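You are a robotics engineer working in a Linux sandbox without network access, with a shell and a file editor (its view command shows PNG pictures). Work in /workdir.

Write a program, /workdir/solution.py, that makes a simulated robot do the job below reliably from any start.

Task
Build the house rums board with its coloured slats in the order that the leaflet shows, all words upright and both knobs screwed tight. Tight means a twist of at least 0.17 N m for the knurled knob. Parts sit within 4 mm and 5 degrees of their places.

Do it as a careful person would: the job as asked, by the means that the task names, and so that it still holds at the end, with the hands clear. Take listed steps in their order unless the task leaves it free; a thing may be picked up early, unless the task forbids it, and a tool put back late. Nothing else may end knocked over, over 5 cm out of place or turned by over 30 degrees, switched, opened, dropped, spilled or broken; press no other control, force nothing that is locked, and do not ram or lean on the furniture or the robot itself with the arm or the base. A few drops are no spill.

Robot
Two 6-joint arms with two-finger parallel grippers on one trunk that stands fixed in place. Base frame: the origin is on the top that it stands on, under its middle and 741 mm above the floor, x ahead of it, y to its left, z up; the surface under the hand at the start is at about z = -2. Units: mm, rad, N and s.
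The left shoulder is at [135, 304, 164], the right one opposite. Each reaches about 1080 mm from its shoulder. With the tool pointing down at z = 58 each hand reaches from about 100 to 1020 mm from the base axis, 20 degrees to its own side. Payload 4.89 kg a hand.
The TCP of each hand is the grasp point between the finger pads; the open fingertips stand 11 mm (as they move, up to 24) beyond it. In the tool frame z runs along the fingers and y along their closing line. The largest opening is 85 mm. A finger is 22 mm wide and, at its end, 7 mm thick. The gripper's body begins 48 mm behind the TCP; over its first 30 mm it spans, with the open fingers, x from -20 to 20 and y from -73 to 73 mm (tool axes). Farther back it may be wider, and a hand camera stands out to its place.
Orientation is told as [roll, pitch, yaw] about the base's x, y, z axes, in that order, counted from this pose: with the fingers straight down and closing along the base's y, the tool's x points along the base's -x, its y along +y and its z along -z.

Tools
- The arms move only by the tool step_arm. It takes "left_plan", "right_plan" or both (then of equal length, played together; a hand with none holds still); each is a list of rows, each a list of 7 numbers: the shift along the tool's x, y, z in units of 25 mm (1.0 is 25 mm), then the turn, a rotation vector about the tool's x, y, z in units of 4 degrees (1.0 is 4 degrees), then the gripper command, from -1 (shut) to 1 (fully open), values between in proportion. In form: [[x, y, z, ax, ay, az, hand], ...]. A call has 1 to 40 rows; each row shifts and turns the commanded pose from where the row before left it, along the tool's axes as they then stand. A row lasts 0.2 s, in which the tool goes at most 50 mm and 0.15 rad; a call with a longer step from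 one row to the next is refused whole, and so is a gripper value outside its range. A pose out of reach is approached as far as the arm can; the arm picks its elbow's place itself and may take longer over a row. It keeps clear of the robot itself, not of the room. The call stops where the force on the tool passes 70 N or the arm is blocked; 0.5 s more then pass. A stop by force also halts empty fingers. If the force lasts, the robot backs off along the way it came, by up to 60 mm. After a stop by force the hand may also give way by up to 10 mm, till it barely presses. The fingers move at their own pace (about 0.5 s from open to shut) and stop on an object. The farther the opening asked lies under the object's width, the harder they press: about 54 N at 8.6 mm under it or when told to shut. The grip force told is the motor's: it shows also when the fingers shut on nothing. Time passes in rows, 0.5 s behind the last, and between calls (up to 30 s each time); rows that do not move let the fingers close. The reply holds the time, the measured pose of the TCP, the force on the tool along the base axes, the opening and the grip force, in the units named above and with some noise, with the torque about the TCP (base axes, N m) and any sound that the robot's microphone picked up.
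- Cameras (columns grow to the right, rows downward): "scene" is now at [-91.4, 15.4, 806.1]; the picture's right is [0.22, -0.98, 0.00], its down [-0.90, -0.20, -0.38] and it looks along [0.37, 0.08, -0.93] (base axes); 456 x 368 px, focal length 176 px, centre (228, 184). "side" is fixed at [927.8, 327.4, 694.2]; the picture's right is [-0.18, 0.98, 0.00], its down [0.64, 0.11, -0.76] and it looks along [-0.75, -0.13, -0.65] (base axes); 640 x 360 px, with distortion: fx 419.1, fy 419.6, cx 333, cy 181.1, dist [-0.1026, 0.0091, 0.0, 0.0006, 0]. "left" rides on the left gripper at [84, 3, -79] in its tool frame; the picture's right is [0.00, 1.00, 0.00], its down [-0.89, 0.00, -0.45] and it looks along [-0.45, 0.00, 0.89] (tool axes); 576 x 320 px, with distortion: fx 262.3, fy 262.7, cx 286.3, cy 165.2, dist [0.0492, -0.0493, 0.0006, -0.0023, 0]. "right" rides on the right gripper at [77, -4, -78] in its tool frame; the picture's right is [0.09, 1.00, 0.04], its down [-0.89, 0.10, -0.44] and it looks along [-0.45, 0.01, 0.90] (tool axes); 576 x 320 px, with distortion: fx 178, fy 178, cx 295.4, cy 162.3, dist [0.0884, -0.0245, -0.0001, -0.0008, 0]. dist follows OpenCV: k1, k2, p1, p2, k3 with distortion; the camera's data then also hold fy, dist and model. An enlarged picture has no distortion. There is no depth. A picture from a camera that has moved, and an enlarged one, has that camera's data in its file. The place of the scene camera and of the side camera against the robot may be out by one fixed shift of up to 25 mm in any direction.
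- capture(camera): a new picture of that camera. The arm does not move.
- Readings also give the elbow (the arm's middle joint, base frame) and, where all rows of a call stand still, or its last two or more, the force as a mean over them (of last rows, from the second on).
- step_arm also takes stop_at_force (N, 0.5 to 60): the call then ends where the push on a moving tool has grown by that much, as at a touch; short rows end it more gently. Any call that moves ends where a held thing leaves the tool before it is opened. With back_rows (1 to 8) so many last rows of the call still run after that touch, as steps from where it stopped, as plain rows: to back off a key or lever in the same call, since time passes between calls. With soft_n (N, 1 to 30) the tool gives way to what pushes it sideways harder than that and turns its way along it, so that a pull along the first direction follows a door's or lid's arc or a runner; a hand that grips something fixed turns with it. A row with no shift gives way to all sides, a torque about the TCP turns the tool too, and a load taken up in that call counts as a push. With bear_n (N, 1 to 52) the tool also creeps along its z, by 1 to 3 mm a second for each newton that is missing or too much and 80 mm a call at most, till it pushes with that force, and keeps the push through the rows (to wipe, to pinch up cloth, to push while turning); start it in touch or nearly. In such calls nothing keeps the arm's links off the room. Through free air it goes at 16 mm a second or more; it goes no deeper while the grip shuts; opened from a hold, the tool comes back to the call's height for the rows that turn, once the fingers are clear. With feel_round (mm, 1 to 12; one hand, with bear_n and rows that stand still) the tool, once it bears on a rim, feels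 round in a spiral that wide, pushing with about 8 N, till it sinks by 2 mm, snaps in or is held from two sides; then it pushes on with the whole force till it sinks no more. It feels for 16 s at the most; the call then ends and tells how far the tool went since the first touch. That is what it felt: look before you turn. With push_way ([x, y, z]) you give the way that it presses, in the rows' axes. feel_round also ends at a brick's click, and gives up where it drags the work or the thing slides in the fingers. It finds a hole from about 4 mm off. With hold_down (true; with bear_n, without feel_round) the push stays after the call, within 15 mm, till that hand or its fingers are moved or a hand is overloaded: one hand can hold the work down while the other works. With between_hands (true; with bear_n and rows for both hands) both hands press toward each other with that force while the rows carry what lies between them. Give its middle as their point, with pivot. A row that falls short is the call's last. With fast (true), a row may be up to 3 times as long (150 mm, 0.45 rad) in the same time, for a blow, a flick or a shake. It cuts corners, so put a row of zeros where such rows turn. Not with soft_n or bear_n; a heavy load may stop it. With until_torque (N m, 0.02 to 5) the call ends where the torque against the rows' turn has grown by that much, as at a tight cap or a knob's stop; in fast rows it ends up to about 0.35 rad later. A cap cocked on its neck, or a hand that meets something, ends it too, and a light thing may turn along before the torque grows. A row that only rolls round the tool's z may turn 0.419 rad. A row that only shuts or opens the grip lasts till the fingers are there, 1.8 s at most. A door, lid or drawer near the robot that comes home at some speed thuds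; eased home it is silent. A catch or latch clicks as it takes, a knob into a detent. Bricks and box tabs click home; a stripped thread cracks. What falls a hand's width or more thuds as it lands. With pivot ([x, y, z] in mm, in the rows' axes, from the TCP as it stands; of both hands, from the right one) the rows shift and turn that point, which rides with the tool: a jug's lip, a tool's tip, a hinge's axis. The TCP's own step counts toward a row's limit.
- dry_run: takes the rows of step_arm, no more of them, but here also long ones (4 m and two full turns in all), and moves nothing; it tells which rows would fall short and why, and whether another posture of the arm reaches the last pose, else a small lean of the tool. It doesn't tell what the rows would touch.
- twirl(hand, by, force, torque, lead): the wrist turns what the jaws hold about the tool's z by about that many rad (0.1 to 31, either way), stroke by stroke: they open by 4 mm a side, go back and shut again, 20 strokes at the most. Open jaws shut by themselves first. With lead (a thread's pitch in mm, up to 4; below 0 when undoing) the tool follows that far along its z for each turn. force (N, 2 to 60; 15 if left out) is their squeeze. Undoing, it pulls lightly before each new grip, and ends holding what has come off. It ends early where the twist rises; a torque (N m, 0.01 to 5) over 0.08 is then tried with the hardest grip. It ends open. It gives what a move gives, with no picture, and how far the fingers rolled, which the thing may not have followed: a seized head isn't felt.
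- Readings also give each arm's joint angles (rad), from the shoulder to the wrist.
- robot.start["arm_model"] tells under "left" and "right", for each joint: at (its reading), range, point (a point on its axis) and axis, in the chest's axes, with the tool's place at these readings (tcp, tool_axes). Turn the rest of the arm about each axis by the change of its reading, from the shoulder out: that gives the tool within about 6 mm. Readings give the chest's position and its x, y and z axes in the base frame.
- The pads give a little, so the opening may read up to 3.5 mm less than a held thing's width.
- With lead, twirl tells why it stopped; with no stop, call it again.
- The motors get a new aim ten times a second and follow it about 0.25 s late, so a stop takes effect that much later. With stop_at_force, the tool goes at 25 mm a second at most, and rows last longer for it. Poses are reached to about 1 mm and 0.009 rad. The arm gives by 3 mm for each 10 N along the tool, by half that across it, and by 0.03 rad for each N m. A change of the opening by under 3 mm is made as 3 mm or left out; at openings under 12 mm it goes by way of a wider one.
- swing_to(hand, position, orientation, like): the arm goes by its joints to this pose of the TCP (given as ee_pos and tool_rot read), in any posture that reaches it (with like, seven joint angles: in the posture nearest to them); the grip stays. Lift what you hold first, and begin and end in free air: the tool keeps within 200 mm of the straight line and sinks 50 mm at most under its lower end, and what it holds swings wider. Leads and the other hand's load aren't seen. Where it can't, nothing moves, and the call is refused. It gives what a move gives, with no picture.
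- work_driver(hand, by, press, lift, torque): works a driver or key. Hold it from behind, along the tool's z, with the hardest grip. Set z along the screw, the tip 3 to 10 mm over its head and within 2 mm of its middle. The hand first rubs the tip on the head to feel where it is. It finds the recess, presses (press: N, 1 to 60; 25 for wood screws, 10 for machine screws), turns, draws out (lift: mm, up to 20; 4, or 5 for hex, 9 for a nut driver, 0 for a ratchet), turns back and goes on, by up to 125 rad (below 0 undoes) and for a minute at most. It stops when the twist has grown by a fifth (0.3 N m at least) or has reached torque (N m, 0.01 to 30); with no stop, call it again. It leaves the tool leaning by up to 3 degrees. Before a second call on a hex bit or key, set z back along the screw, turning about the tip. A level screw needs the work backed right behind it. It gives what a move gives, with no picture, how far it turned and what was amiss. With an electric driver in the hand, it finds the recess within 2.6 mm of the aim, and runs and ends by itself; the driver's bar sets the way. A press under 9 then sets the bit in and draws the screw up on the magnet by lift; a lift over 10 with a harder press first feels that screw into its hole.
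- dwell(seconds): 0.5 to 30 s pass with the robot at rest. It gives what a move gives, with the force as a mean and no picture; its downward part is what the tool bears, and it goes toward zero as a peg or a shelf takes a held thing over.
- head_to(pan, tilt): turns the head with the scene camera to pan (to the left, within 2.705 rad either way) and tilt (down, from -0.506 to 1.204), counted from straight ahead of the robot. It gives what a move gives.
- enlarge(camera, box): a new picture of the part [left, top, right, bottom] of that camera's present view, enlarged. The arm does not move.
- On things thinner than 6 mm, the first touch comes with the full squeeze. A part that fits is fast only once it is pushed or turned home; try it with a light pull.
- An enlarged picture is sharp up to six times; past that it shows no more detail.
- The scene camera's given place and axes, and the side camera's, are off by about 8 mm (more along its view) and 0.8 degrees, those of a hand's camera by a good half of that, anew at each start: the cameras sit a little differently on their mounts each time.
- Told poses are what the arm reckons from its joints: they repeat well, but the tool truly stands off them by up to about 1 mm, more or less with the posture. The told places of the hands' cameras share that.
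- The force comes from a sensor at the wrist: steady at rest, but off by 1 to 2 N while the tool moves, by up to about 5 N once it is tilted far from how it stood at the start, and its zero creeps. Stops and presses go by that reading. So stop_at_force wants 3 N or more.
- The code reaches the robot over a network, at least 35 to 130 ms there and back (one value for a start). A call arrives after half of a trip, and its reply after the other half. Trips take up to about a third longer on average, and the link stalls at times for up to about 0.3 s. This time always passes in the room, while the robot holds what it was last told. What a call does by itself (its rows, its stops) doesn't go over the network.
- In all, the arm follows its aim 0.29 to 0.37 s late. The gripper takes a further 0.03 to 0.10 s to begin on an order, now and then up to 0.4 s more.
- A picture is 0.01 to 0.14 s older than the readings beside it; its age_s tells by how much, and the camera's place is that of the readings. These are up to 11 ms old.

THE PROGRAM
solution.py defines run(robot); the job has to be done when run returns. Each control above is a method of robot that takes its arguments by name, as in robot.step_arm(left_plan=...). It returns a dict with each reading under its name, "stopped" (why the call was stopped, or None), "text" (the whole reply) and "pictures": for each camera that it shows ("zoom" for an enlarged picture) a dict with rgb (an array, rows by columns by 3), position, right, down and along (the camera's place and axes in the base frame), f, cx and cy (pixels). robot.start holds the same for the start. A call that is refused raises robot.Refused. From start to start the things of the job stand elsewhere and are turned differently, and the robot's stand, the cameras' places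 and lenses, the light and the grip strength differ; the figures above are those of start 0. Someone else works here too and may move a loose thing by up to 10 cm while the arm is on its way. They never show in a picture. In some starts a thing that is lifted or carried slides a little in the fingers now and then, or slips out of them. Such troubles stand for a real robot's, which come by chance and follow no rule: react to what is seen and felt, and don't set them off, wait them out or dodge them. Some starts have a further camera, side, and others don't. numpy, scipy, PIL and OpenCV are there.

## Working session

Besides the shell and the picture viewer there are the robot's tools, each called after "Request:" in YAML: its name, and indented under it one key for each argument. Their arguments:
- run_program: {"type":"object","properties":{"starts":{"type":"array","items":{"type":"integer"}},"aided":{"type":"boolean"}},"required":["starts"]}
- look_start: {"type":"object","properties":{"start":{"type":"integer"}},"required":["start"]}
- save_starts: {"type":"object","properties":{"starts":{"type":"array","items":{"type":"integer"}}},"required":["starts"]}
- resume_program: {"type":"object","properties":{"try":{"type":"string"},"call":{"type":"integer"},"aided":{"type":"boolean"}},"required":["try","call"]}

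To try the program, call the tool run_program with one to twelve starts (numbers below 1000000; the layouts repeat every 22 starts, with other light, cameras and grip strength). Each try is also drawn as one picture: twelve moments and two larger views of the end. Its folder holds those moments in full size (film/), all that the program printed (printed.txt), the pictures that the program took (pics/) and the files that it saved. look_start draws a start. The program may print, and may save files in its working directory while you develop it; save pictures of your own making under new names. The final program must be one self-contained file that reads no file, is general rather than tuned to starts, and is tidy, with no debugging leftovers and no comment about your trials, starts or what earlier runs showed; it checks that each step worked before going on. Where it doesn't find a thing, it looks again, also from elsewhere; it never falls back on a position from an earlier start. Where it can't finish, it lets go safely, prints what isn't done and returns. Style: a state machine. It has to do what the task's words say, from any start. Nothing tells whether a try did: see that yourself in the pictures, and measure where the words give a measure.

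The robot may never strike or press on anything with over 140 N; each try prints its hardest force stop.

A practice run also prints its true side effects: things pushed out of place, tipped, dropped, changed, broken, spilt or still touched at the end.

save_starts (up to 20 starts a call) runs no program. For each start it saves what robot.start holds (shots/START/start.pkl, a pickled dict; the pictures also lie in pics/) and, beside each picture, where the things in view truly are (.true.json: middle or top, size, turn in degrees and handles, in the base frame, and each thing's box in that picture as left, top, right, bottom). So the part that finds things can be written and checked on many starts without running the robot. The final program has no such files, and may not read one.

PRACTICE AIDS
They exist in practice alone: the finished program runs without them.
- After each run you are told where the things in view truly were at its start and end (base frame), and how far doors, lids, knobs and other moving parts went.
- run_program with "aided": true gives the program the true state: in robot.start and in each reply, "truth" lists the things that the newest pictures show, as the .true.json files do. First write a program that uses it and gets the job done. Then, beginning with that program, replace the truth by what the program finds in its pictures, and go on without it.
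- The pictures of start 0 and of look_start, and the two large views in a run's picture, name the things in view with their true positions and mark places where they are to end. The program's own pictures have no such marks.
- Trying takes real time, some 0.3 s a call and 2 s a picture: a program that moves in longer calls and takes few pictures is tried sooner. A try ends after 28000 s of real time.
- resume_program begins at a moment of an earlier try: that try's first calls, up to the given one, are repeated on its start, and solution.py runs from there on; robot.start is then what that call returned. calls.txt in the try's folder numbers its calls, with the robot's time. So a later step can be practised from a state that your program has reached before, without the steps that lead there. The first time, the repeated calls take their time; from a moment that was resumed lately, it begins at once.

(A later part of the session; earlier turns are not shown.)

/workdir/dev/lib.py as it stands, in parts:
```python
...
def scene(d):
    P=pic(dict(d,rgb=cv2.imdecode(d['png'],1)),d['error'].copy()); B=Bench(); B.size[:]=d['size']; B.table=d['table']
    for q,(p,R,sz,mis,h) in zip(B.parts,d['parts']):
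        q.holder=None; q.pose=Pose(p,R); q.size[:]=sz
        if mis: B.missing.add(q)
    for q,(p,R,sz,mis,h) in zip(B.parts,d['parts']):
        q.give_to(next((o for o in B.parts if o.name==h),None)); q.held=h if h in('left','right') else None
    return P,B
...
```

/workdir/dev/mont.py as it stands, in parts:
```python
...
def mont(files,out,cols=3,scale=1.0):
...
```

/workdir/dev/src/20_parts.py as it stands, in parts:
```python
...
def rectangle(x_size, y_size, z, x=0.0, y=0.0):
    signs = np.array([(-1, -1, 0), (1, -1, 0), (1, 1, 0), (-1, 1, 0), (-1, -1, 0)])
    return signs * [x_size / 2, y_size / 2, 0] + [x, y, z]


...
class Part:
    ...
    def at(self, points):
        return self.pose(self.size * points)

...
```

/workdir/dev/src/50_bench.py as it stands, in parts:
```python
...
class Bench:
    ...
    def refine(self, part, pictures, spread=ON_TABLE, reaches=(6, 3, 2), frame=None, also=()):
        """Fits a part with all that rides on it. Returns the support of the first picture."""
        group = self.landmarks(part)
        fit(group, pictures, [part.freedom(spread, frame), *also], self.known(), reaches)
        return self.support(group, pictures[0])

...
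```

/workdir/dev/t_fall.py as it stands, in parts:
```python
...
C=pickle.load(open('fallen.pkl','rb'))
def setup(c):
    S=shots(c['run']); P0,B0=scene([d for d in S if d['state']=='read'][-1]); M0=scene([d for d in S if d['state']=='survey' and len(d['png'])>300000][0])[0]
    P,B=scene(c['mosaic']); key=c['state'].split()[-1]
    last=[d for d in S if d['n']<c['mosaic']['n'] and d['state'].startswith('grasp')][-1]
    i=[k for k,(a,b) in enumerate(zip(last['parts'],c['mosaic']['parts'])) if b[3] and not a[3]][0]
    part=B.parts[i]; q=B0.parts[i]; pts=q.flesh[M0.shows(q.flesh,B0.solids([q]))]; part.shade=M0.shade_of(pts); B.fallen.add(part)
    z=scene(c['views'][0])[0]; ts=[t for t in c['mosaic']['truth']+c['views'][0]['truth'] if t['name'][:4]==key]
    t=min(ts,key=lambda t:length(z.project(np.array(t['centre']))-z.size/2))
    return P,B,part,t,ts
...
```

View /workdir/dev/m.png

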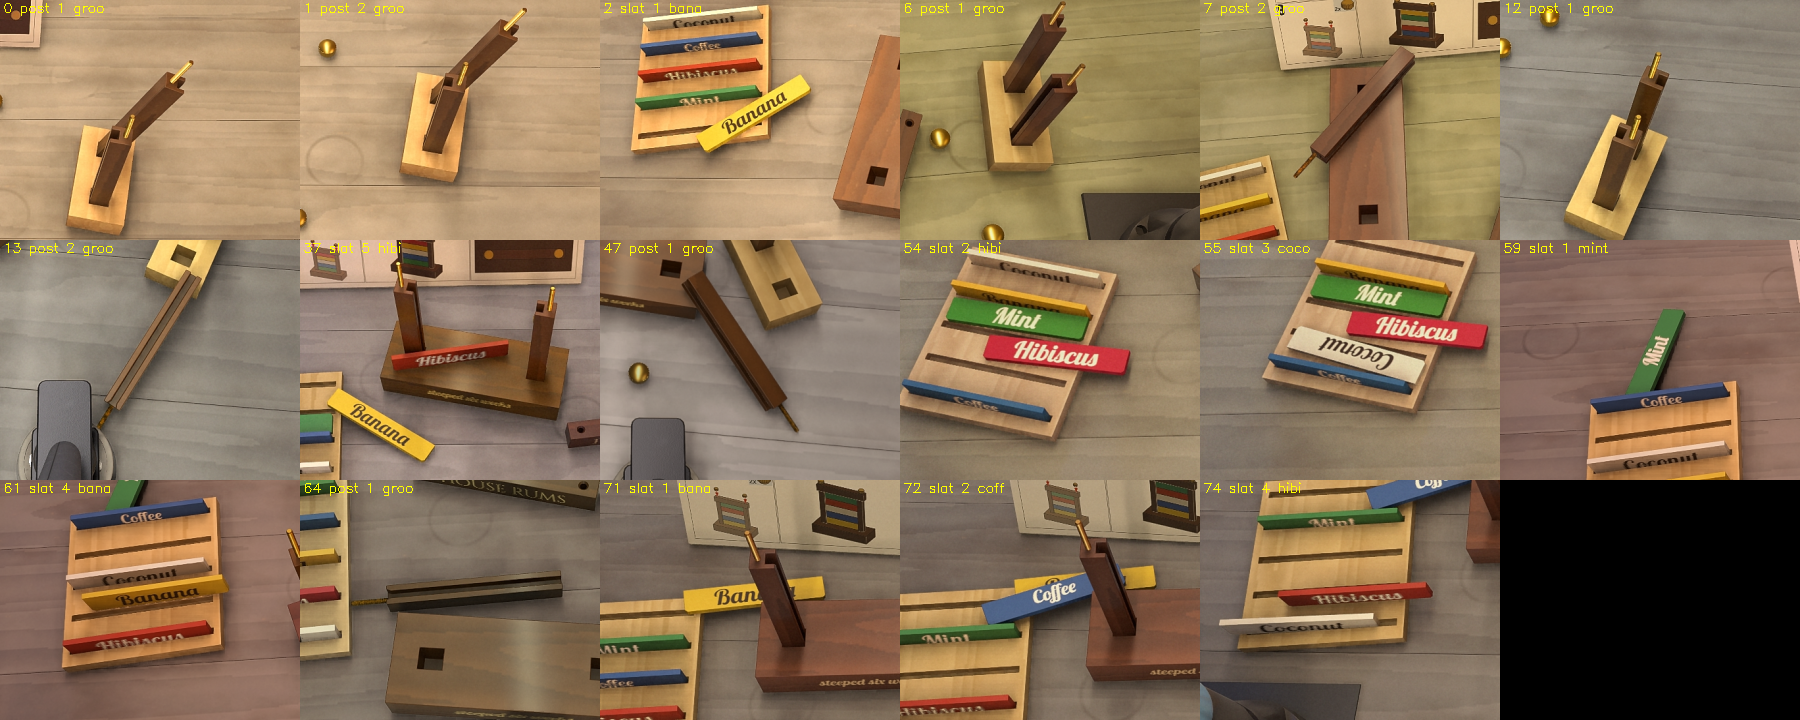

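```bash
cd /workdir/dev && cat > t.py <<'EOF'
from t_fall import *
ims=[]
for k in (74,61,37):
    c=C[k]
    for v in c['views'][:2]:
        P,B=scene(v); b=B.slat_block
        if k==37: continue
        B.refine(b,[P]); u,w=np.meshgrid(np.arange(-100,100,.4),np.arange(-115,115,.4)); im=P.colours(b.at(np.stack([u,w,0*u+15.5],-1))).astype(np.uint8)[:,:,::-1].copy()
        for i in range(5): cv2.rectangle(im,(int((100-80)/.4),int((115+(i-2)*43-4)/.4)),(int((100+80)/.4),int((115+(i-2)*43+4)/.4)),(255,255,0),1)
        ims.append(im)
mont(ims[:3],'m.png',3,1)
ims=[]
for k,c in enumerate(C):
    if 'knob' in c['state']:
        P,B,part,t,ts=setup(c)
        if t['tilt']>5 or k%4==0:
            for v in c['views'][1:2]:
                im=cv2.imdecode(v['png'],1)[60:260,188:388,::-1].copy(); cv2.putText(im,'%d %d'%(k,t['tilt']),(3,12),0,.45,(0,255,255)); ims.append(im); print(k,t['centre'][2]-B.table,t['size'],t['tilt'],B.size)
mont(ims,'m2.png',7,1)
EOF
sed -i 's/B.fallen.add/B.strays.add/; s/part.shade=M0.shade_of(pts)/part.haunts=[Pose(*last["parts"][i][:2])]/' t_fall.py; python t.py
```

```text
4 48.68719301154644 [24.0, 24.0, 18.0] 0 [0.97]
5 8.687193011546443 [24.0, 24.0, 18.0] 180 [0.97]
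17 8.410301702997447 [24.0, 24.0, 18.0] 180 [0.97]
18 8.410301702997447 [24.0, 24.0, 18.0] 180 [0.97]
32 8.610388320947768 [24.0, 24.0, 18.0] 0 [0.96]
33 8.610388320947768 [24.0, 24.0, 18.0] 180 [0.96]
40 8.007145988198605 [23.0, 23.0, 18.0] 180 [0.95]
45 11.043256208323402 [24.0, 24.0, 19.0] 90 [1.]
52 8.723102019060217 [24.0, 24.0, 18.0] 0 [0.98]
70 8.846985510639195 [25.0, 25.0, 19.0] 180 [1.03]
77 11.579744738184138 [25.0, 25.0, 19.0] 90 [1.]
```

View /workdir/dev/m.png

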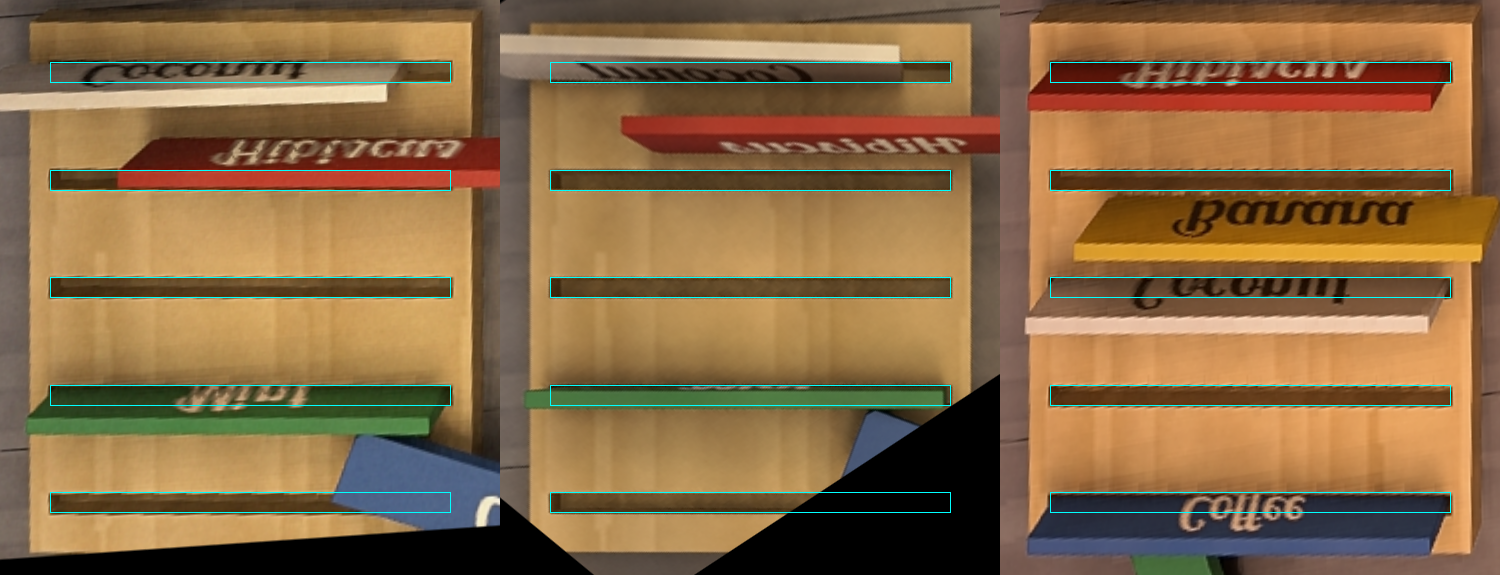

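View /workdir/dev/m2.png

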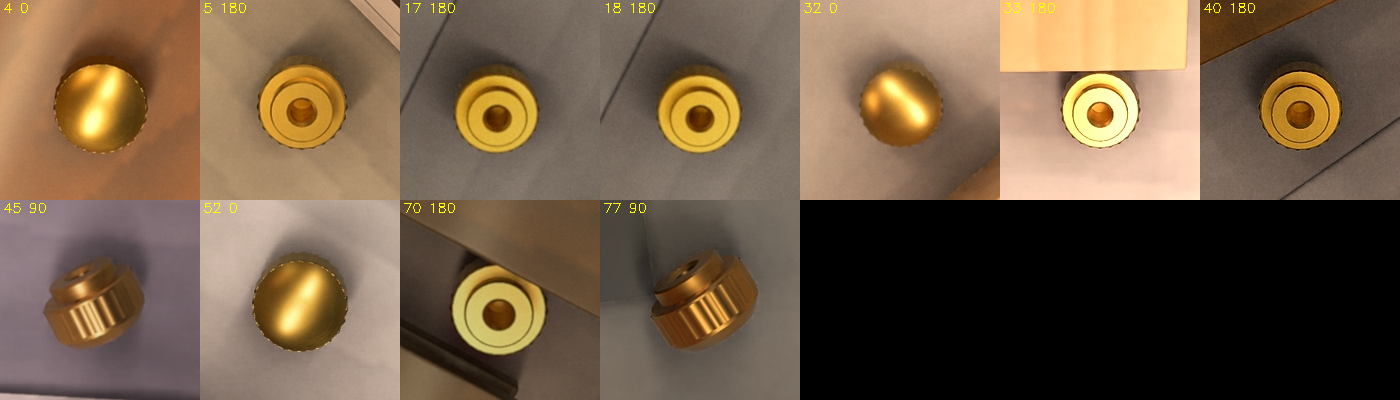

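```bash
cd /workdir && wc -l dev/src/*.py && ls dev
```

```text
  139 dev/src/10_geometry.py
  182 dev/src/20_parts.py
  154 dev/src/30_camera.py
  139 dev/src/40_fit.py
  194 dev/src/50_bench.py
  239 dev/src/60_arm.py
  155 dev/src/70_steps.py
  118 dev/src/75_plan.py
  540 dev/src/80_job.py
 1860 total
base0.py
base1.py
build.sh
cal.pkl
common.py
data
ed.py
endstate.py
fall1.pkl
fallen.pkl
fallen.py
h_collect.py
h_debug.py
h_drop.py
h_dry.py
h_reach.py
lay.py
lay1.png
lay2.png
leaf.pkl
lg.sh
lib.py
m.png
m2.png
mont.py
old
scene_err.pkl
sh.py
show.py
src
t.py
t_back.py
t_cal.py
t_fall.py
t_finger.py
t_finger2.py
t_finger3.py
t_finger4.py
t_knob.py
t_knob2.py
t_plan.py
t_survey.py
t_tune.py
v1_solution.py
```

```bash
cd /workdir && cat dev/src/10_geometry.py dev/src/20_parts.py dev/src/30_camera.py
```

```text
"""Builds the house rums board: two posts, five slats in the leaflet's order, the rail, two knobs.

Every part is a small solid model whose edges are matched to the pictures. The head camera gives
the rough places, the hand cameras the exact ones. One arm works at a time while the other stands
upright, out of the way. The job itself is the state machine in class Job. Units: mm, rad, N.
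"""
import itertools
from collections import Counter, namedtuple
from contextlib import suppress

import cv2
import numpy as np
from scipy import ndimage
from scipy.optimize import linear_sum_assignment
from scipy.spatial.distance import cdist
from scipy.spatial.transform import Rotation

# ------------------------------------------------------------------------------------ geometry

X, Y, Z = np.eye(3)
DOWN = np.diag([-1.0, 1.0, -1.0])       # the tool's axes with the fingers straight down
CUBE_TURNS = Rotation.create_group("O").as_matrix().round()


def first(items):
    return items[0]


def turn(vector):
    return Rotation.from_rotvec(vector).as_matrix()


def turn_vector(matrix):
    return Rotation.from_matrix(matrix).as_rotvec()


def heading(angle):
    return np.array([np.cos(angle), np.sin(angle), 0.0])


def bearing(vector):
    return np.arctan2(vector[1], vector[0])


def wrap(angle):
    return (angle + np.pi) % (2 * np.pi) - np.pi


def length(vectors):
    return np.linalg.norm(vectors, axis=-1)


def unit(vectors):
    return vectors / np.maximum(length(vectors), 1e-9)[..., None]


def level(vector):
    return vector * [1, 1, 0]


class Pose:
    """A place p and axes R (columns). pose @ other chains poses, pose(points) maps points."""

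    def __init__(self, p=(0, 0, 0), R=np.eye(3)):
        self.p, self.R = np.array(p, float), np.array(R, float)

    def __matmul__(self, other):
        return Pose(self(other.p), self.R @ other.R)

    def __call__(self, points):
        return np.asarray(points, float) @ self.R.T + self.p

    def inverse(self):
        return Pose(-self.R.T @ self.p, self.R.T)

    def shifted(self, vector):
        return Pose(self.p + vector, self.R)

    def turned(self, vector, about):
        rotation = turn(vector)
        return Pose(about + rotation @ (self.p - about), rotation @ self.R)

    def toward(self, other, share):
        return Pose(self.p + share * (other.p - self.p),
                    self.R @ turn(share * turn_vector(self.R.T @ other.R)))

    def angle_to(self, other):
        return length(turn_vector(self.R.T @ other.R))

    @property
    def yaw(self):
        return bearing(self.R[:, 0])


def upright(place, yaw=0.0):
    return Pose(place, turn(yaw * Z))


def fingers_down(place, yaw=0.0, lean=0.0):
    """A pose of the tool. It leans about the line along which the fingers close."""
    return Pose(place, turn(yaw * Z) @ turn(lean * Y) @ DOWN)


class Box:
    """A solid block between two corners, given in the axes of a pose."""

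    def __init__(self, pose, low, high):
        low, high = np.array(low, float), np.array(high, float)
        self.inward = (pose @ Pose((low + high) / 2)).inverse()
        self.half = abs(high - low) / 2

    @property
    def corners(self):
        return self.inward.inverse()(self.half * list(itertools.product((-1, 1), repeat=3)))

    def distance(self, points):
        beyond = abs(self.inward(points)) - self.half
        return length(np.maximum(beyond, 0)) + np.minimum(beyond.max(-1), 0)

    def hides(self, points, eye):
        """Which of the points the block hides from the eye; those on its near faces stay seen."""
        start = self.inward(eye)
        ray = self.inward(points) - start
        ray[abs(ray) < 1e-9] = 1e-9
        a, b = (0.15 - self.half - start) / ray, (self.half - 0.15 - start) / ray
        enter, leave = np.minimum(a, b).max(-1), np.maximum(a, b).min(-1)
        return (enter < leave) & (enter < 1) & (leave > 0)


def clearance(balls, boxes):
    """How far each ball, a centre and a radius, is from the nearest block."""
    return np.min([box.distance(balls[:, :3]) for box in boxes], 0) - balls[:, 3]


def spacing(balls, others):
    """How far each ball is from the nearest of the others."""
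    return (cdist(balls[:, :3], others[:, :3]) - others[:, 3]).min(1) - balls[:, 3]


# --------------------------------------------------------------------------------------- parts
# Measures of a kit of size 1. A part's origin is the middle of its underside.

FOOT_HEIGHT, SOCKET_PLACE, SOCKET_FLOOR = 41.1, 83.7, 7.6
POST_HEIGHT, STUD_TOP, STUD_PLACE = 182.0, 221.0, -3.8
SLAT_LENGTH, SLAT_THICKNESS, SLAT_HEIGHT = 156.7, 7.0, 29.3
SLOT_PITCH, SLOT_FLOOR, POST_PITCH = 43.0, 6.5, 71.0
RAIL_HEIGHT, KNOB_HEIGHT, KNOB_WIDTH = 29.3, 18.8, 24.0


def rectangle(x_size, y_size, z, x=0.0, y=0.0):
    signs = np.array([(-1, -1, 0), (1, -1, 0), (1, 1, 0), (-1, 1, 0), (-1, -1, 0)])
    return signs * [x_size / 2, y_size / 2, 0] + [x, y, z]


def circle(radius, z, x=0.0, count=16):
    return np.array([radius * heading(angle) + [x, 0, z] for angle in np.linspace(0, 2 * np.pi, count + 1)])


def prism(top):
    """The edges of the body under a closed outline."""
    return [top, level(top), *np.stack([top, level(top)], 1)[1:]]


def block(x_size, y_size, z_size):
    return (-x_size / 2, -y_size / 2, 0), (x_size / 2, y_size / 2, z_size)


class Shape:
    """A model: blocks that fill it, points along its sharp edges, and its round bodies.

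    sure is the share of its outline that a picture must bear out for it to count as seen.
    """

    def __init__(self, blocks, lines, rounds=(), sure=0.5):
        self.blocks, self.rounds = np.array(blocks, float), [np.vstack(rings) for rings in rounds]
        self.points, self.tangents = self.dotted(lines)
        self.bounds = np.array([*self.blocks, *((body.min(0), body.max(0)) for body in self.rounds)])
        self.low, self.high = self.bounds.min((0, 1)), self.bounds.max((0, 1))
        self.core = np.array([self.blocks.min((0, 1)), self.blocks.max((0, 1))])
        self.axis = Z if rounds else X      # its length, or that of its thread
        self.sure = sure

    @staticmethod
    def dotted(lines):
        points, tangents = [np.zeros((0, 3))], [np.zeros((0, 3))]
        for line in lines:
            for a, b in itertools.pairwise(np.array(line, float)):
                count = int(np.clip(length(b - a) / 2.5, 1, 30))
                points.append(a + np.outer(np.arange(count) + 0.5, b - a) / count)
                tangents.append(np.tile(unit(b - a), (count, 1)))
        return np.vstack(points), np.vstack(tangents)


def board_shape(size, marks=(), sure=0.5):
    return Shape([block(*size)], [*prism(rectangle(*size)), *marks], sure=sure)


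def post_shape():
    """The groove faces +x and widens at the top."""
    def section(groove, floor, z):
        half = [(-11.5, 10.75), (11.5, 10.75), (11.5, groove), (floor, groove)]
        return np.array([(x, y, z) for x, y in half] + [(x, -y, z) for x, y in half[::-1]] + [(*half[0], z)])

    bottom, neck, top = section(4.1, 3.5, 0), section(4.1, 3.5, POST_HEIGHT - 10), section(6.2, 2.3, POST_HEIGHT)
    edges = [(bottom[index], (neck if index in (2, 5) else top)[index]) for index in (0, 1, 2, 5, 6, 7)]
    blocks = [(bottom[7], (2.3, *top[0, 1:])), ((-11.5, 4.1, 0), top[1]), ((-11.5, -4.1, 0), top[6])]
    stud = [circle(radius, z, STUD_PLACE) for radius, z in ((2.85, POST_HEIGHT), (2.85, STUD_TOP - 1), (2, STUD_TOP))]
    return Shape(blocks, [bottom, top, *edges], [stud])


def knob_shape():
    dome = [circle(12.25 * np.cos(angle), 13.9 + (KNOB_HEIGHT - 14.1) * np.sin(angle), count=40)
            for angle in np.linspace(0, 1.4, 6)]
    return Shape([block(15, 15, 13.9)], [dome[0]], [[circle(12.25, 4.3, count=40), *dome]])


FOOT = board_shape((244.8, 94.0, FOOT_HEIGHT),
                   [rectangle(24.5, 22.5, FOOT_HEIGHT, side * SOCKET_PLACE) for side in (-1, 1)])
RAIL = board_shape((207.4, 25.4, RAIL_HEIGHT),
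                   [circle(5.3, RAIL_HEIGHT, side * (SOCKET_PLACE - STUD_PLACE)) for side in (-1, 1)], sure=0.55)
SLAT = board_shape((SLAT_LENGTH, SLAT_THICKNESS, SLAT_HEIGHT), sure=0.65)
SLAT_BLOCK = board_shape((176.2, 211.4, 15.5))
POST_BLOCK = board_shape((70.5, 137.0, 35.2))
POST, KNOB = post_shape(), knob_shape()

# The leaflet leans back. SHEET maps its printed side, from the middle of the lower edge on.
SHEET = Pose(R=turn(np.radians(61) * X))
LEAFLET = Shape([((-210, 0, -4), (210, 303, 0))], [rectangle(420, 303, 0, 0, 151.5), rectangle(137, 52, 0, 125.5, 46)])

# The rims of the open finger pads as the hand's camera sees them, in the tool's axes.
PAD_RIMS = np.array([[(-8, 42.5, 9.2), (8, 42.5, 9.2)], [(11, 43, 6.85), (11, 48.5, 6.85)],
                     [(13.4, 42.5, 4), (13.4, 42.5, -22)], [(-9.75, 42.5, 4), (-9.75, 42.5, -22)]])
PADS = Shape([block(1, 1, 1)], [*PAD_RIMS, *PAD_RIMS * [1, -1, 1]])


class Part:
    """A thing on the table. It moves with its holder, which is another part or an arm."""

    def __init__(self, name, shape, size, pose=Pose(), holder=None):
        self.name, self.shape, self.size = name, shape, size
        self.local, self.holder = pose, holder
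        self.haunts = []        # poses from which it has been taken

    @property
    def pose(self):
        return self.holder.pose @ self.local if self.holder else self.local

    @pose.setter
    def pose(self, pose):
        self.local = self.holder.pose.inverse() @ pose if self.holder else pose

    def give_to(self, holder):
        pose, self.holder = self.pose, holder
        self.pose = pose

    def at(self, points):
        return self.pose(self.size * points)

    @property
    def middle(self):
        return self.at(self.shape.core.mean(0))

    @property
    def up(self):
        """That one of its own axes, with its sign, which points up most."""
        axis = np.argmax(abs(self.pose.R[2]))
        return np.sign(self.pose.R[2, axis]) * np.eye(3)[axis]

    @property
    def top(self):
        """The plane of its upper face."""
        low, high = self.shape.core
        return Pose(self.at((low + high + self.up * (high - low)) / 2), turn(np.cross(Z, self.pose.R @ self.up)))

    @property
    def corners(self):
        return Box(self.pose, self.size * self.shape.low, self.size * self.shape.high).corners

    @property
    def hulls(self):
        return [Box(self.pose, low, high) for low, high in self.size * self.shape.bounds]

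    @property
    def solids(self):
        return [Box(self.pose, low, high) for low, high in self.size * self.shape.blocks]

    @property
    def skin(self):
        """Some points all over the part, in its own axes."""
        return self.size * self.shape.points[::5]

    @property
    def flesh(self):
        """Some points within the part."""
        low, high = self.shape.core
        return self.at(low + (high - low) * list(itertools.product((0.08, 0.2, 0.5, 0.8, 0.92), repeat=3)))

    def lay(self, axes, height):
        """Turns the part about its middle, and brings its lowest corner to the height."""
        self.pose = Pose(self.middle, axes) @ Pose(-self.size * self.shape.core.mean(0))
        self.pose = self.pose.shifted((height - self.corners[:, 2].min()) * Z)

    def outline(self, picture):
        """Points and tangents, in the model's axes, of the edges and of the round bodies' rims."""
        rims = []
        for body in self.shape.rounds:
            order = cv2.convexHull(picture.project(self.at(body)).astype(np.float32), returnPoints=False).ravel()
            rims.append(body[[*order, order[0]]])
        points, tangents = Shape.dotted(rims)
        return np.vstack([self.shape.points, points]), np.vstack([self.shape.tangents, tangents])

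    def freedom(self, spread, frame=None):
        """For a fit: the part may shift and turn, in the frame's axes, by about these six amounts."""
        frame = frame or Pose(self.middle)
        relative = frame.inverse() @ self.pose

        def apply(values):
            self.pose = frame @ Pose(values[:3], turn(values[3:])) @ relative
        return apply, spread


# ------------------------------------------------------------------------------------ pictures

def sample(image, pixels):
    """The image's values at pixel places of any shape (..., 2); zero outside."""
    pixels = np.asarray(pixels, np.float32) - np.float32(0.5)
    grid = pixels.reshape(pixels.shape[0], -1, 2)
    values = cv2.remap(image, grid, None, cv2.INTER_LINEAR)
    return values.reshape(pixels.shape[:-1] + image.shape[2:])


def shades(rgb, blur):
    """Logarithmic lightness, warmth and greenness: their steps don't depend on the light."""
    red, green, blue = cv2.split(np.log(cv2.GaussianBlur(rgb.astype(np.float32), (0, 0), blur) + 14))
    return cv2.merge([(red + green + blue) / 3, red - blue, green - (red + blue) / 2])


def camera_pose(data):
    axes = np.column_stack([data["right"], data["down"], data["along"]])
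    return Pose(data["position"], Rotation.from_matrix(axes).as_matrix())


class Picture:
    """A picture with its lens and place. error is the camera's own six numbers of misplacement."""

    def __init__(self, data, error, covers=()):
        self.rgb = np.ascontiguousarray(data["rgb"])
        self.size = np.array(self.rgb.shape[1::-1])
        self.told = camera_pose(data)
        self.error = error
        self.covers = list(covers)
        self.focal = np.array([data["f"], data.get("fy", data["f"])])
        self.centre = np.array([data["cx"], data["cy"]])
        self.distortion = data.get("dist")
        self._slopes = None

    @property
    def pose(self):
        return self.told @ Pose(self.error[:3], turn(self.error[3:]))

    def shift(self, vector):
        """Corrects the camera's place, for all of its pictures."""
        self.error[:3] += self.told.R.T @ vector

    def project(self, points):
        local = self.pose.inverse()(points)
        flat = local[..., :2] / np.maximum(local[..., 2:], 1.0)
        if self.distortion is not None:
            k1, k2, p1, p2, k3 = self.distortion
            widest = 1.1 * length(self.size / 2 / self.focal)
            x, y = np.moveaxis(flat / np.maximum(length(flat) / widest, 1)[..., None], -1, 0)
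            r = x * x + y * y
            flat = flat * (1 + r * (k1 + r * (k2 + r * k3)))[..., None] + np.stack(
                [2 * p1 * x * y + p2 * (r + 2 * x * x), p1 * (r + 2 * y * y) + 2 * p2 * x * y], -1)
        return self.centre + self.focal * flat

    def pixels_per_mm(self, points):
        return self.focal[0] / np.maximum(self.pose.inverse()(points)[..., 2], 1.0)

    def shows(self, points, solids=(), margin=4):
        pixels = self.project(points)
        seen = ((pixels > margin) & (pixels < self.size - margin)).all(-1)
        for solid in itertools.chain(self.covers, solids):
            seen &= ~solid.hides(points, self.pose.p)
        return seen

    @property
    def slopes(self):
        """Gradients of the shades along the columns and the rows."""
        if self._slopes is None:
            image = shades(self.rgb, 0.9)
            image[..., 1:] = 1.6 * cv2.GaussianBlur(image[..., 1:], (0, 0), 0.9)
            self._slopes = [cv2.Sobel(image, -1, *axis, scale=1 / 8) for axis in ((1, 0), (0, 1))]
        return self._slopes

    def shades_at(self, points):
        return sample(shades(self.rgb, 0.6), self.project(points))

    def shade_of(self, points):
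        return np.median(self.shades_at(points), 0)


class Camera:
    """The head's camera, or that of an arm."""

    def __init__(self, robot, name, arm=None):
        self.robot, self.name, self.arm = robot, name, arm
        self.error = np.zeros(6)
        self.data = robot.capture(camera=name)["pictures"][name]
        self.mount = arm.pose.inverse() @ camera_pose(self.data) if arm else None

    def _picture(self, data):
        return Picture(data, self.error, self.arm.hand_solids() + self.arm.partner.hand_solids() if self.arm else ())

    def capture(self):
        self.data = self.robot.capture(camera=self.name)["pictures"][self.name]
        return self._picture(self.data)

    def _frame(self, points, margin, most):
        """The corners of the part of the present view that holds the points."""
        view = Picture(self.data, self.error)
        if self.arm:
            view.told = self.arm.pose @ self.mount
        pixels = np.clip(view.project(points), 0, view.size)
        border = margin * view.pixels_per_mm(points).mean()
        low, high = pixels.min(0) - border, pixels.max(0) + border
        half = view.size / 2 * np.clip(((high - low) / view.size).max(), 1 / most, 1)
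        middle = np.clip((low + high) / 2, half, view.size - half)
        return middle - half, middle + half

    def _enlarge(self, low, high):
        box = [float(value) for value in (*low, *high)]
        return self.robot.enlarge(camera=self.name, box=box)["pictures"]["zoom"]

    def close_up(self, points, margin=10.0):
        """A picture enlarged so that it just holds the points, with a margin in mm."""
        low, high = self._frame(points, margin, 6)
        if high[0] - low[0] > 0.85 * self.data["rgb"].shape[1]:
            return self.capture()
        return self._picture(self._enlarge(low, high))

    def finger_view(self):
        """A picture of the open fingers, placed in the tool's axes."""
        view = self.close_up(self.arm.pose(PADS.points))
        view.told, view.covers = self.arm.pose.inverse() @ view.told, []
        return view

    def mosaic(self, points):
        """One large picture of the points, joined from four enlarged ones."""
        whole = self.capture()
        low, high = self._frame(points, 0, 3)
        zoom = 1.9 * whole.size[0] / (high - low)[0]
        size = tuple(int(value) for value in zoom * (high - low))
        data = dict(self.data, f=zoom * whole.focal[0])
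        data["cx"], data["cy"] = zoom * (whole.centre - low)

        def laid_out(source, image):
            k = data["f"] / source["f"]
            shift = [data[c] - 0.5 - k * (source[c] - 0.5) for c in ("cx", "cy")]
            matrix = np.array([[k, 0, shift[0]], [0, k, shift[1]]])
            return cv2.warpAffine(image.astype(np.float32), matrix, size, borderMode=cv2.BORDER_REPLICATE)

        backdrop = laid_out(self.data, whole.rgb)
        total, weights = 1e-3 * backdrop, 1e-3
        for corner in itertools.product((0, 0.47), repeat=2):
            start = low + corner * (high - low)
            tile = self._enlarge(start, start + 0.53 * (high - low))
            inner = np.pad(np.ones(np.array(tile["rgb"].shape[:2]) - 4), 2)
            weight = laid_out(tile, np.minimum(ndimage.distance_transform_edt(inner), 30))[..., None]
            image = laid_out(tile, tile["rgb"])
            light, own = (cv2.blur((part + 5) * (weight > 0), (81, 81)) + 1e-3 for part in (backdrop, image))
            total, weights = total + weight * image * light / own, weights + weight
        return self._picture(dict(data, rgb=np.clip(total / weights, 0, 255).astype(np.uint8)))
```

```bash
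cd /workdir && cat dev/src/40_fit.py
```

```text
# ------------------------------------------------------------------- matching models to pictures

GRAIN = 0.012           # slope of the shades that noise and wood grain stay under


def numbers_freedom(array, spread):
    """For a fit: the array's numbers may change by about these amounts."""
    start = array.copy()

    def apply(values):
        array[:] = start + values
    return apply, spread


class Match:
    """The edges that a picture shows near those points of a part's outline that are in view."""

    def __init__(self, part, picture, solids, reach):
        self.part, self.picture = part, picture
        points, tangents = part.outline(picture)
        facing = ~np.any([solid.hides(part.at(points), picture.pose.p) for solid in part.solids], 0)
        seen = facing & picture.shows(part.at(points), solids)
        self.facing, self.points = facing.sum(), points[seen]
        self.pixels = picture.project(part.at(self.points))
        along = unit(picture.project(part.at(self.points + 0.1 * tangents[seen])) - self.pixels)
        self.normals = along @ np.array([[0, 1], [-1, 0]])
        scale = np.median(picture.pixels_per_mm(part.at(points)))
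        self.tolerance = np.clip(0.5 * scale, 1.5, 4)
        self.reach = int(np.clip(reach * scale, 2.7 * self.tolerance, 40))
        self.noise = np.hypot(0.4, 0.15 * picture.pixels_per_mm(part.at(self.points)))
        self.offsets, self.merits = np.zeros((2, len(self.points), 4))
        if len(self.points):
            self._find_edges(along)

    def _find_edges(self, along):
        steps = np.arange(-self.reach - 1, self.reach + 2)
        places = (self.pixels[:, None, None] + steps[:, None, None] * self.normals[:, None, None]
                  + np.array([-2, 0, 2])[:, None] * along[:, None, None])
        slopes = np.stack([sample(slope, places).mean(2) for slope in self.picture.slopes], -1)
        across, lengthwise = (length(np.einsum("nsck,nk->nsc", slopes, way)) for way in (self.normals, along))
        before, here, after = across[:, :-2], across[:, 1:-1], across[:, 2:]
        offsets = steps[1:-1] + (after - before) / np.maximum(4 * here - 2 * before - 2 * after, 1e-9)
        merits = ((here > before) & (here >= after)) * here ** 2 / (here ** 2 + GRAIN ** 2 + 3 * lengthwise[:, 1:-1] ** 2)
        merits *= np.sqrt(here / (here.max(1, keepdims=True) + 1e-9))
        best = np.argsort(-merits, 1)[:, :4]
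        self.offsets = np.clip(np.take_along_axis(offsets, best, 1), -99, 99)
        self.merits = np.take_along_axis(merits, best, 1)

    def shifts(self):
        """How far the points have moved across the outline since they were matched, in pixels."""
        return ((self.picture.project(self.part.at(self.points)) - self.pixels) * self.normals).sum(-1)

    @property
    def hits(self):
        """How many of the points lie on an edge."""
        return (self.merits * np.exp(-(self.offsets / self.tolerance) ** 2 / 2)).max(1).sum()


def fit(parts, pictures, freedoms, others=(), reaches=(6, 3, 2)):
    """Changes what is free till the parts' outlines lie on the pictures' edges. Reaches are in mm."""
    spread = np.concatenate([spread for _, spread in freedoms]).astype(float)
    splits = np.cumsum([len(spread) for _, spread in freedoms])[:-1]
    basis = np.diag(spread)[:, spread > 0]

    def apply(values):
        for (change, _), own in zip(freedoms, np.split(basis @ values, splits)):
            change(own)

    def shifts(values):
        apply(values)
        return np.concatenate([match.shifts() for match in matches])

    units = np.eye(basis.shape[1])
    values = np.zeros(len(units))
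    for reach in reaches:
        solids = [solid for part in {*parts, *others} for solid in part.solids]
        matches = [Match(part, picture, solids, reach) for part in parts for picture in pictures]
        offsets, merits = (np.vstack([getattr(match, name) for match in matches]) for name in ("offsets", "merits"))
        widest = np.concatenate([np.full(len(match.points), match.reach / 2) for match in matches])
        noise = np.concatenate([match.noise for match in matches])
        # Points on one edge share their errors, so a match counts as a dozen measures at most.
        worth = np.concatenate([np.full(len(match.points), 12 / max(len(match.points), 100)) for match in matches])
        rates = np.column_stack([shifts(values + 0.01 * way) / 0.01 for way in units])
        step = np.zeros(len(units))
        for share in np.linspace(1, 0, 10):
            blur = widest ** share * (2 * noise) ** (1 - share)
            pulls = merits * np.exp(-((offsets - (rates @ step)[:, None]) / blur[:, None]) ** 2 / 2)
            pull = pulls.sum(1) + 1e-9
            weighted = rates.T * worth * pull / (pull + 0.2) / (blur / 2) ** 2
            step = np.linalg.solve(weighted @ rates + units, weighted @ ((pulls * offsets).sum(1) / pull) - values)
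        values += step
        apply(values)


def finger_depth(views):
    """By how much the camera sees its hand's fingers too far along the tool."""
    pads, tries = Part("pads", PADS, np.ones(1)), []
    for depth in range(-24, 25, 6):
        pads.pose = Pose(depth * Z)
        fit([pads], views, [pads.freedom((0, 0, 5, 0, 0, 0))], reaches=(3, 2, 1))
        tries.append((sum(Match(pads, view, [], 0).hits for view in views), pads.pose.p[2]))
    return max(tries)[1]


def scan(part, picture, plane, extent, cell, poses, solids=()):
    """Slides the part's edges that lie in a plane over it. Returns the best (score, pose) pairs."""
    half = np.round(np.array(extent) / cell).astype(int)
    columns, rows = np.meshgrid(np.arange(-half[0], half[0] + 1), np.arange(-half[1], half[1] + 1))
    places = plane(cell * np.stack([columns, rows, 0 * rows], -1))
    pixels = picture.project(places)
    image = sample(shades(picture.rgb, np.clip(0.6 * cell * picture.pixels_per_mm(plane.p), 0.7, 9)), pixels)
    open_view = np.ones(picture.rgb.shape[:2], np.float32)
    for solid in itertools.chain(picture.covers, solids):
        if picture.pose.inverse()(solid.corners)[:, 2].min() > 5:
            cv2.fillConvexPoly(open_view, cv2.convexHull(picture.project(solid.corners).astype(np.int32)), 0)
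    inside = ndimage.binary_erosion(sample(open_view, pixels) > 0.99, iterations=2)
    a, b = (cv2.Sobel(image, -1, *axis, scale=1 / 8) * np.float32([0.8, 1.6, 1.6]) for axis in ((1, 0), (0, 1)))
    energy = (a * a + b * b).sum(-1) + (2.5 * GRAIN) ** 2
    fields = [(inside * field.sum(-1) / energy).astype(np.float32) for field in (b * b - a * a, -2 * a * b)]
    best, which = np.full(rows.shape, -1.0), np.zeros(rows.shape, int)
    for index, pose in enumerate(poses):
        relative = plane.inverse() @ pose
        points, tangents = relative(part.size * part.shape.points), part.shape.tangents @ relative.R.T
        flat = (abs(points[:, 2]) < 1) & (abs(tangents[:, 2]) < 0.5)
        cells = np.round(points[flat, :2] / cell).astype(int)
        low = np.minimum(cells.min(0), 0)
        angles = 2 * np.arctan2(tangents[flat, 1], tangents[flat, 0])
        score = 0
        for field, weights in zip(fields, (np.cos(angles), np.sin(angles))):
            kernel = np.zeros((np.maximum(cells.max(0), 0) - low + 1)[::-1], np.float32)
            np.add.at(kernel, tuple((cells - low).T[::-1]), weights / len(cells))
            score = score + cv2.filter2D(field, -1, kernel, anchor=(-low).tolist(), borderType=cv2.BORDER_CONSTANT)
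        which[score > best] = index
        best = np.maximum(best, score)
    peaks = np.flatnonzero(best == ndimage.maximum_filter(best, 7))
    peaks = peaks[np.argsort(-best.flat[peaks])[:6]]
    return [(best.flat[peak], poses[which.flat[peak]].shifted(places.reshape(-1, 3)[peak] - plane.p)) for peak in peaks]
```

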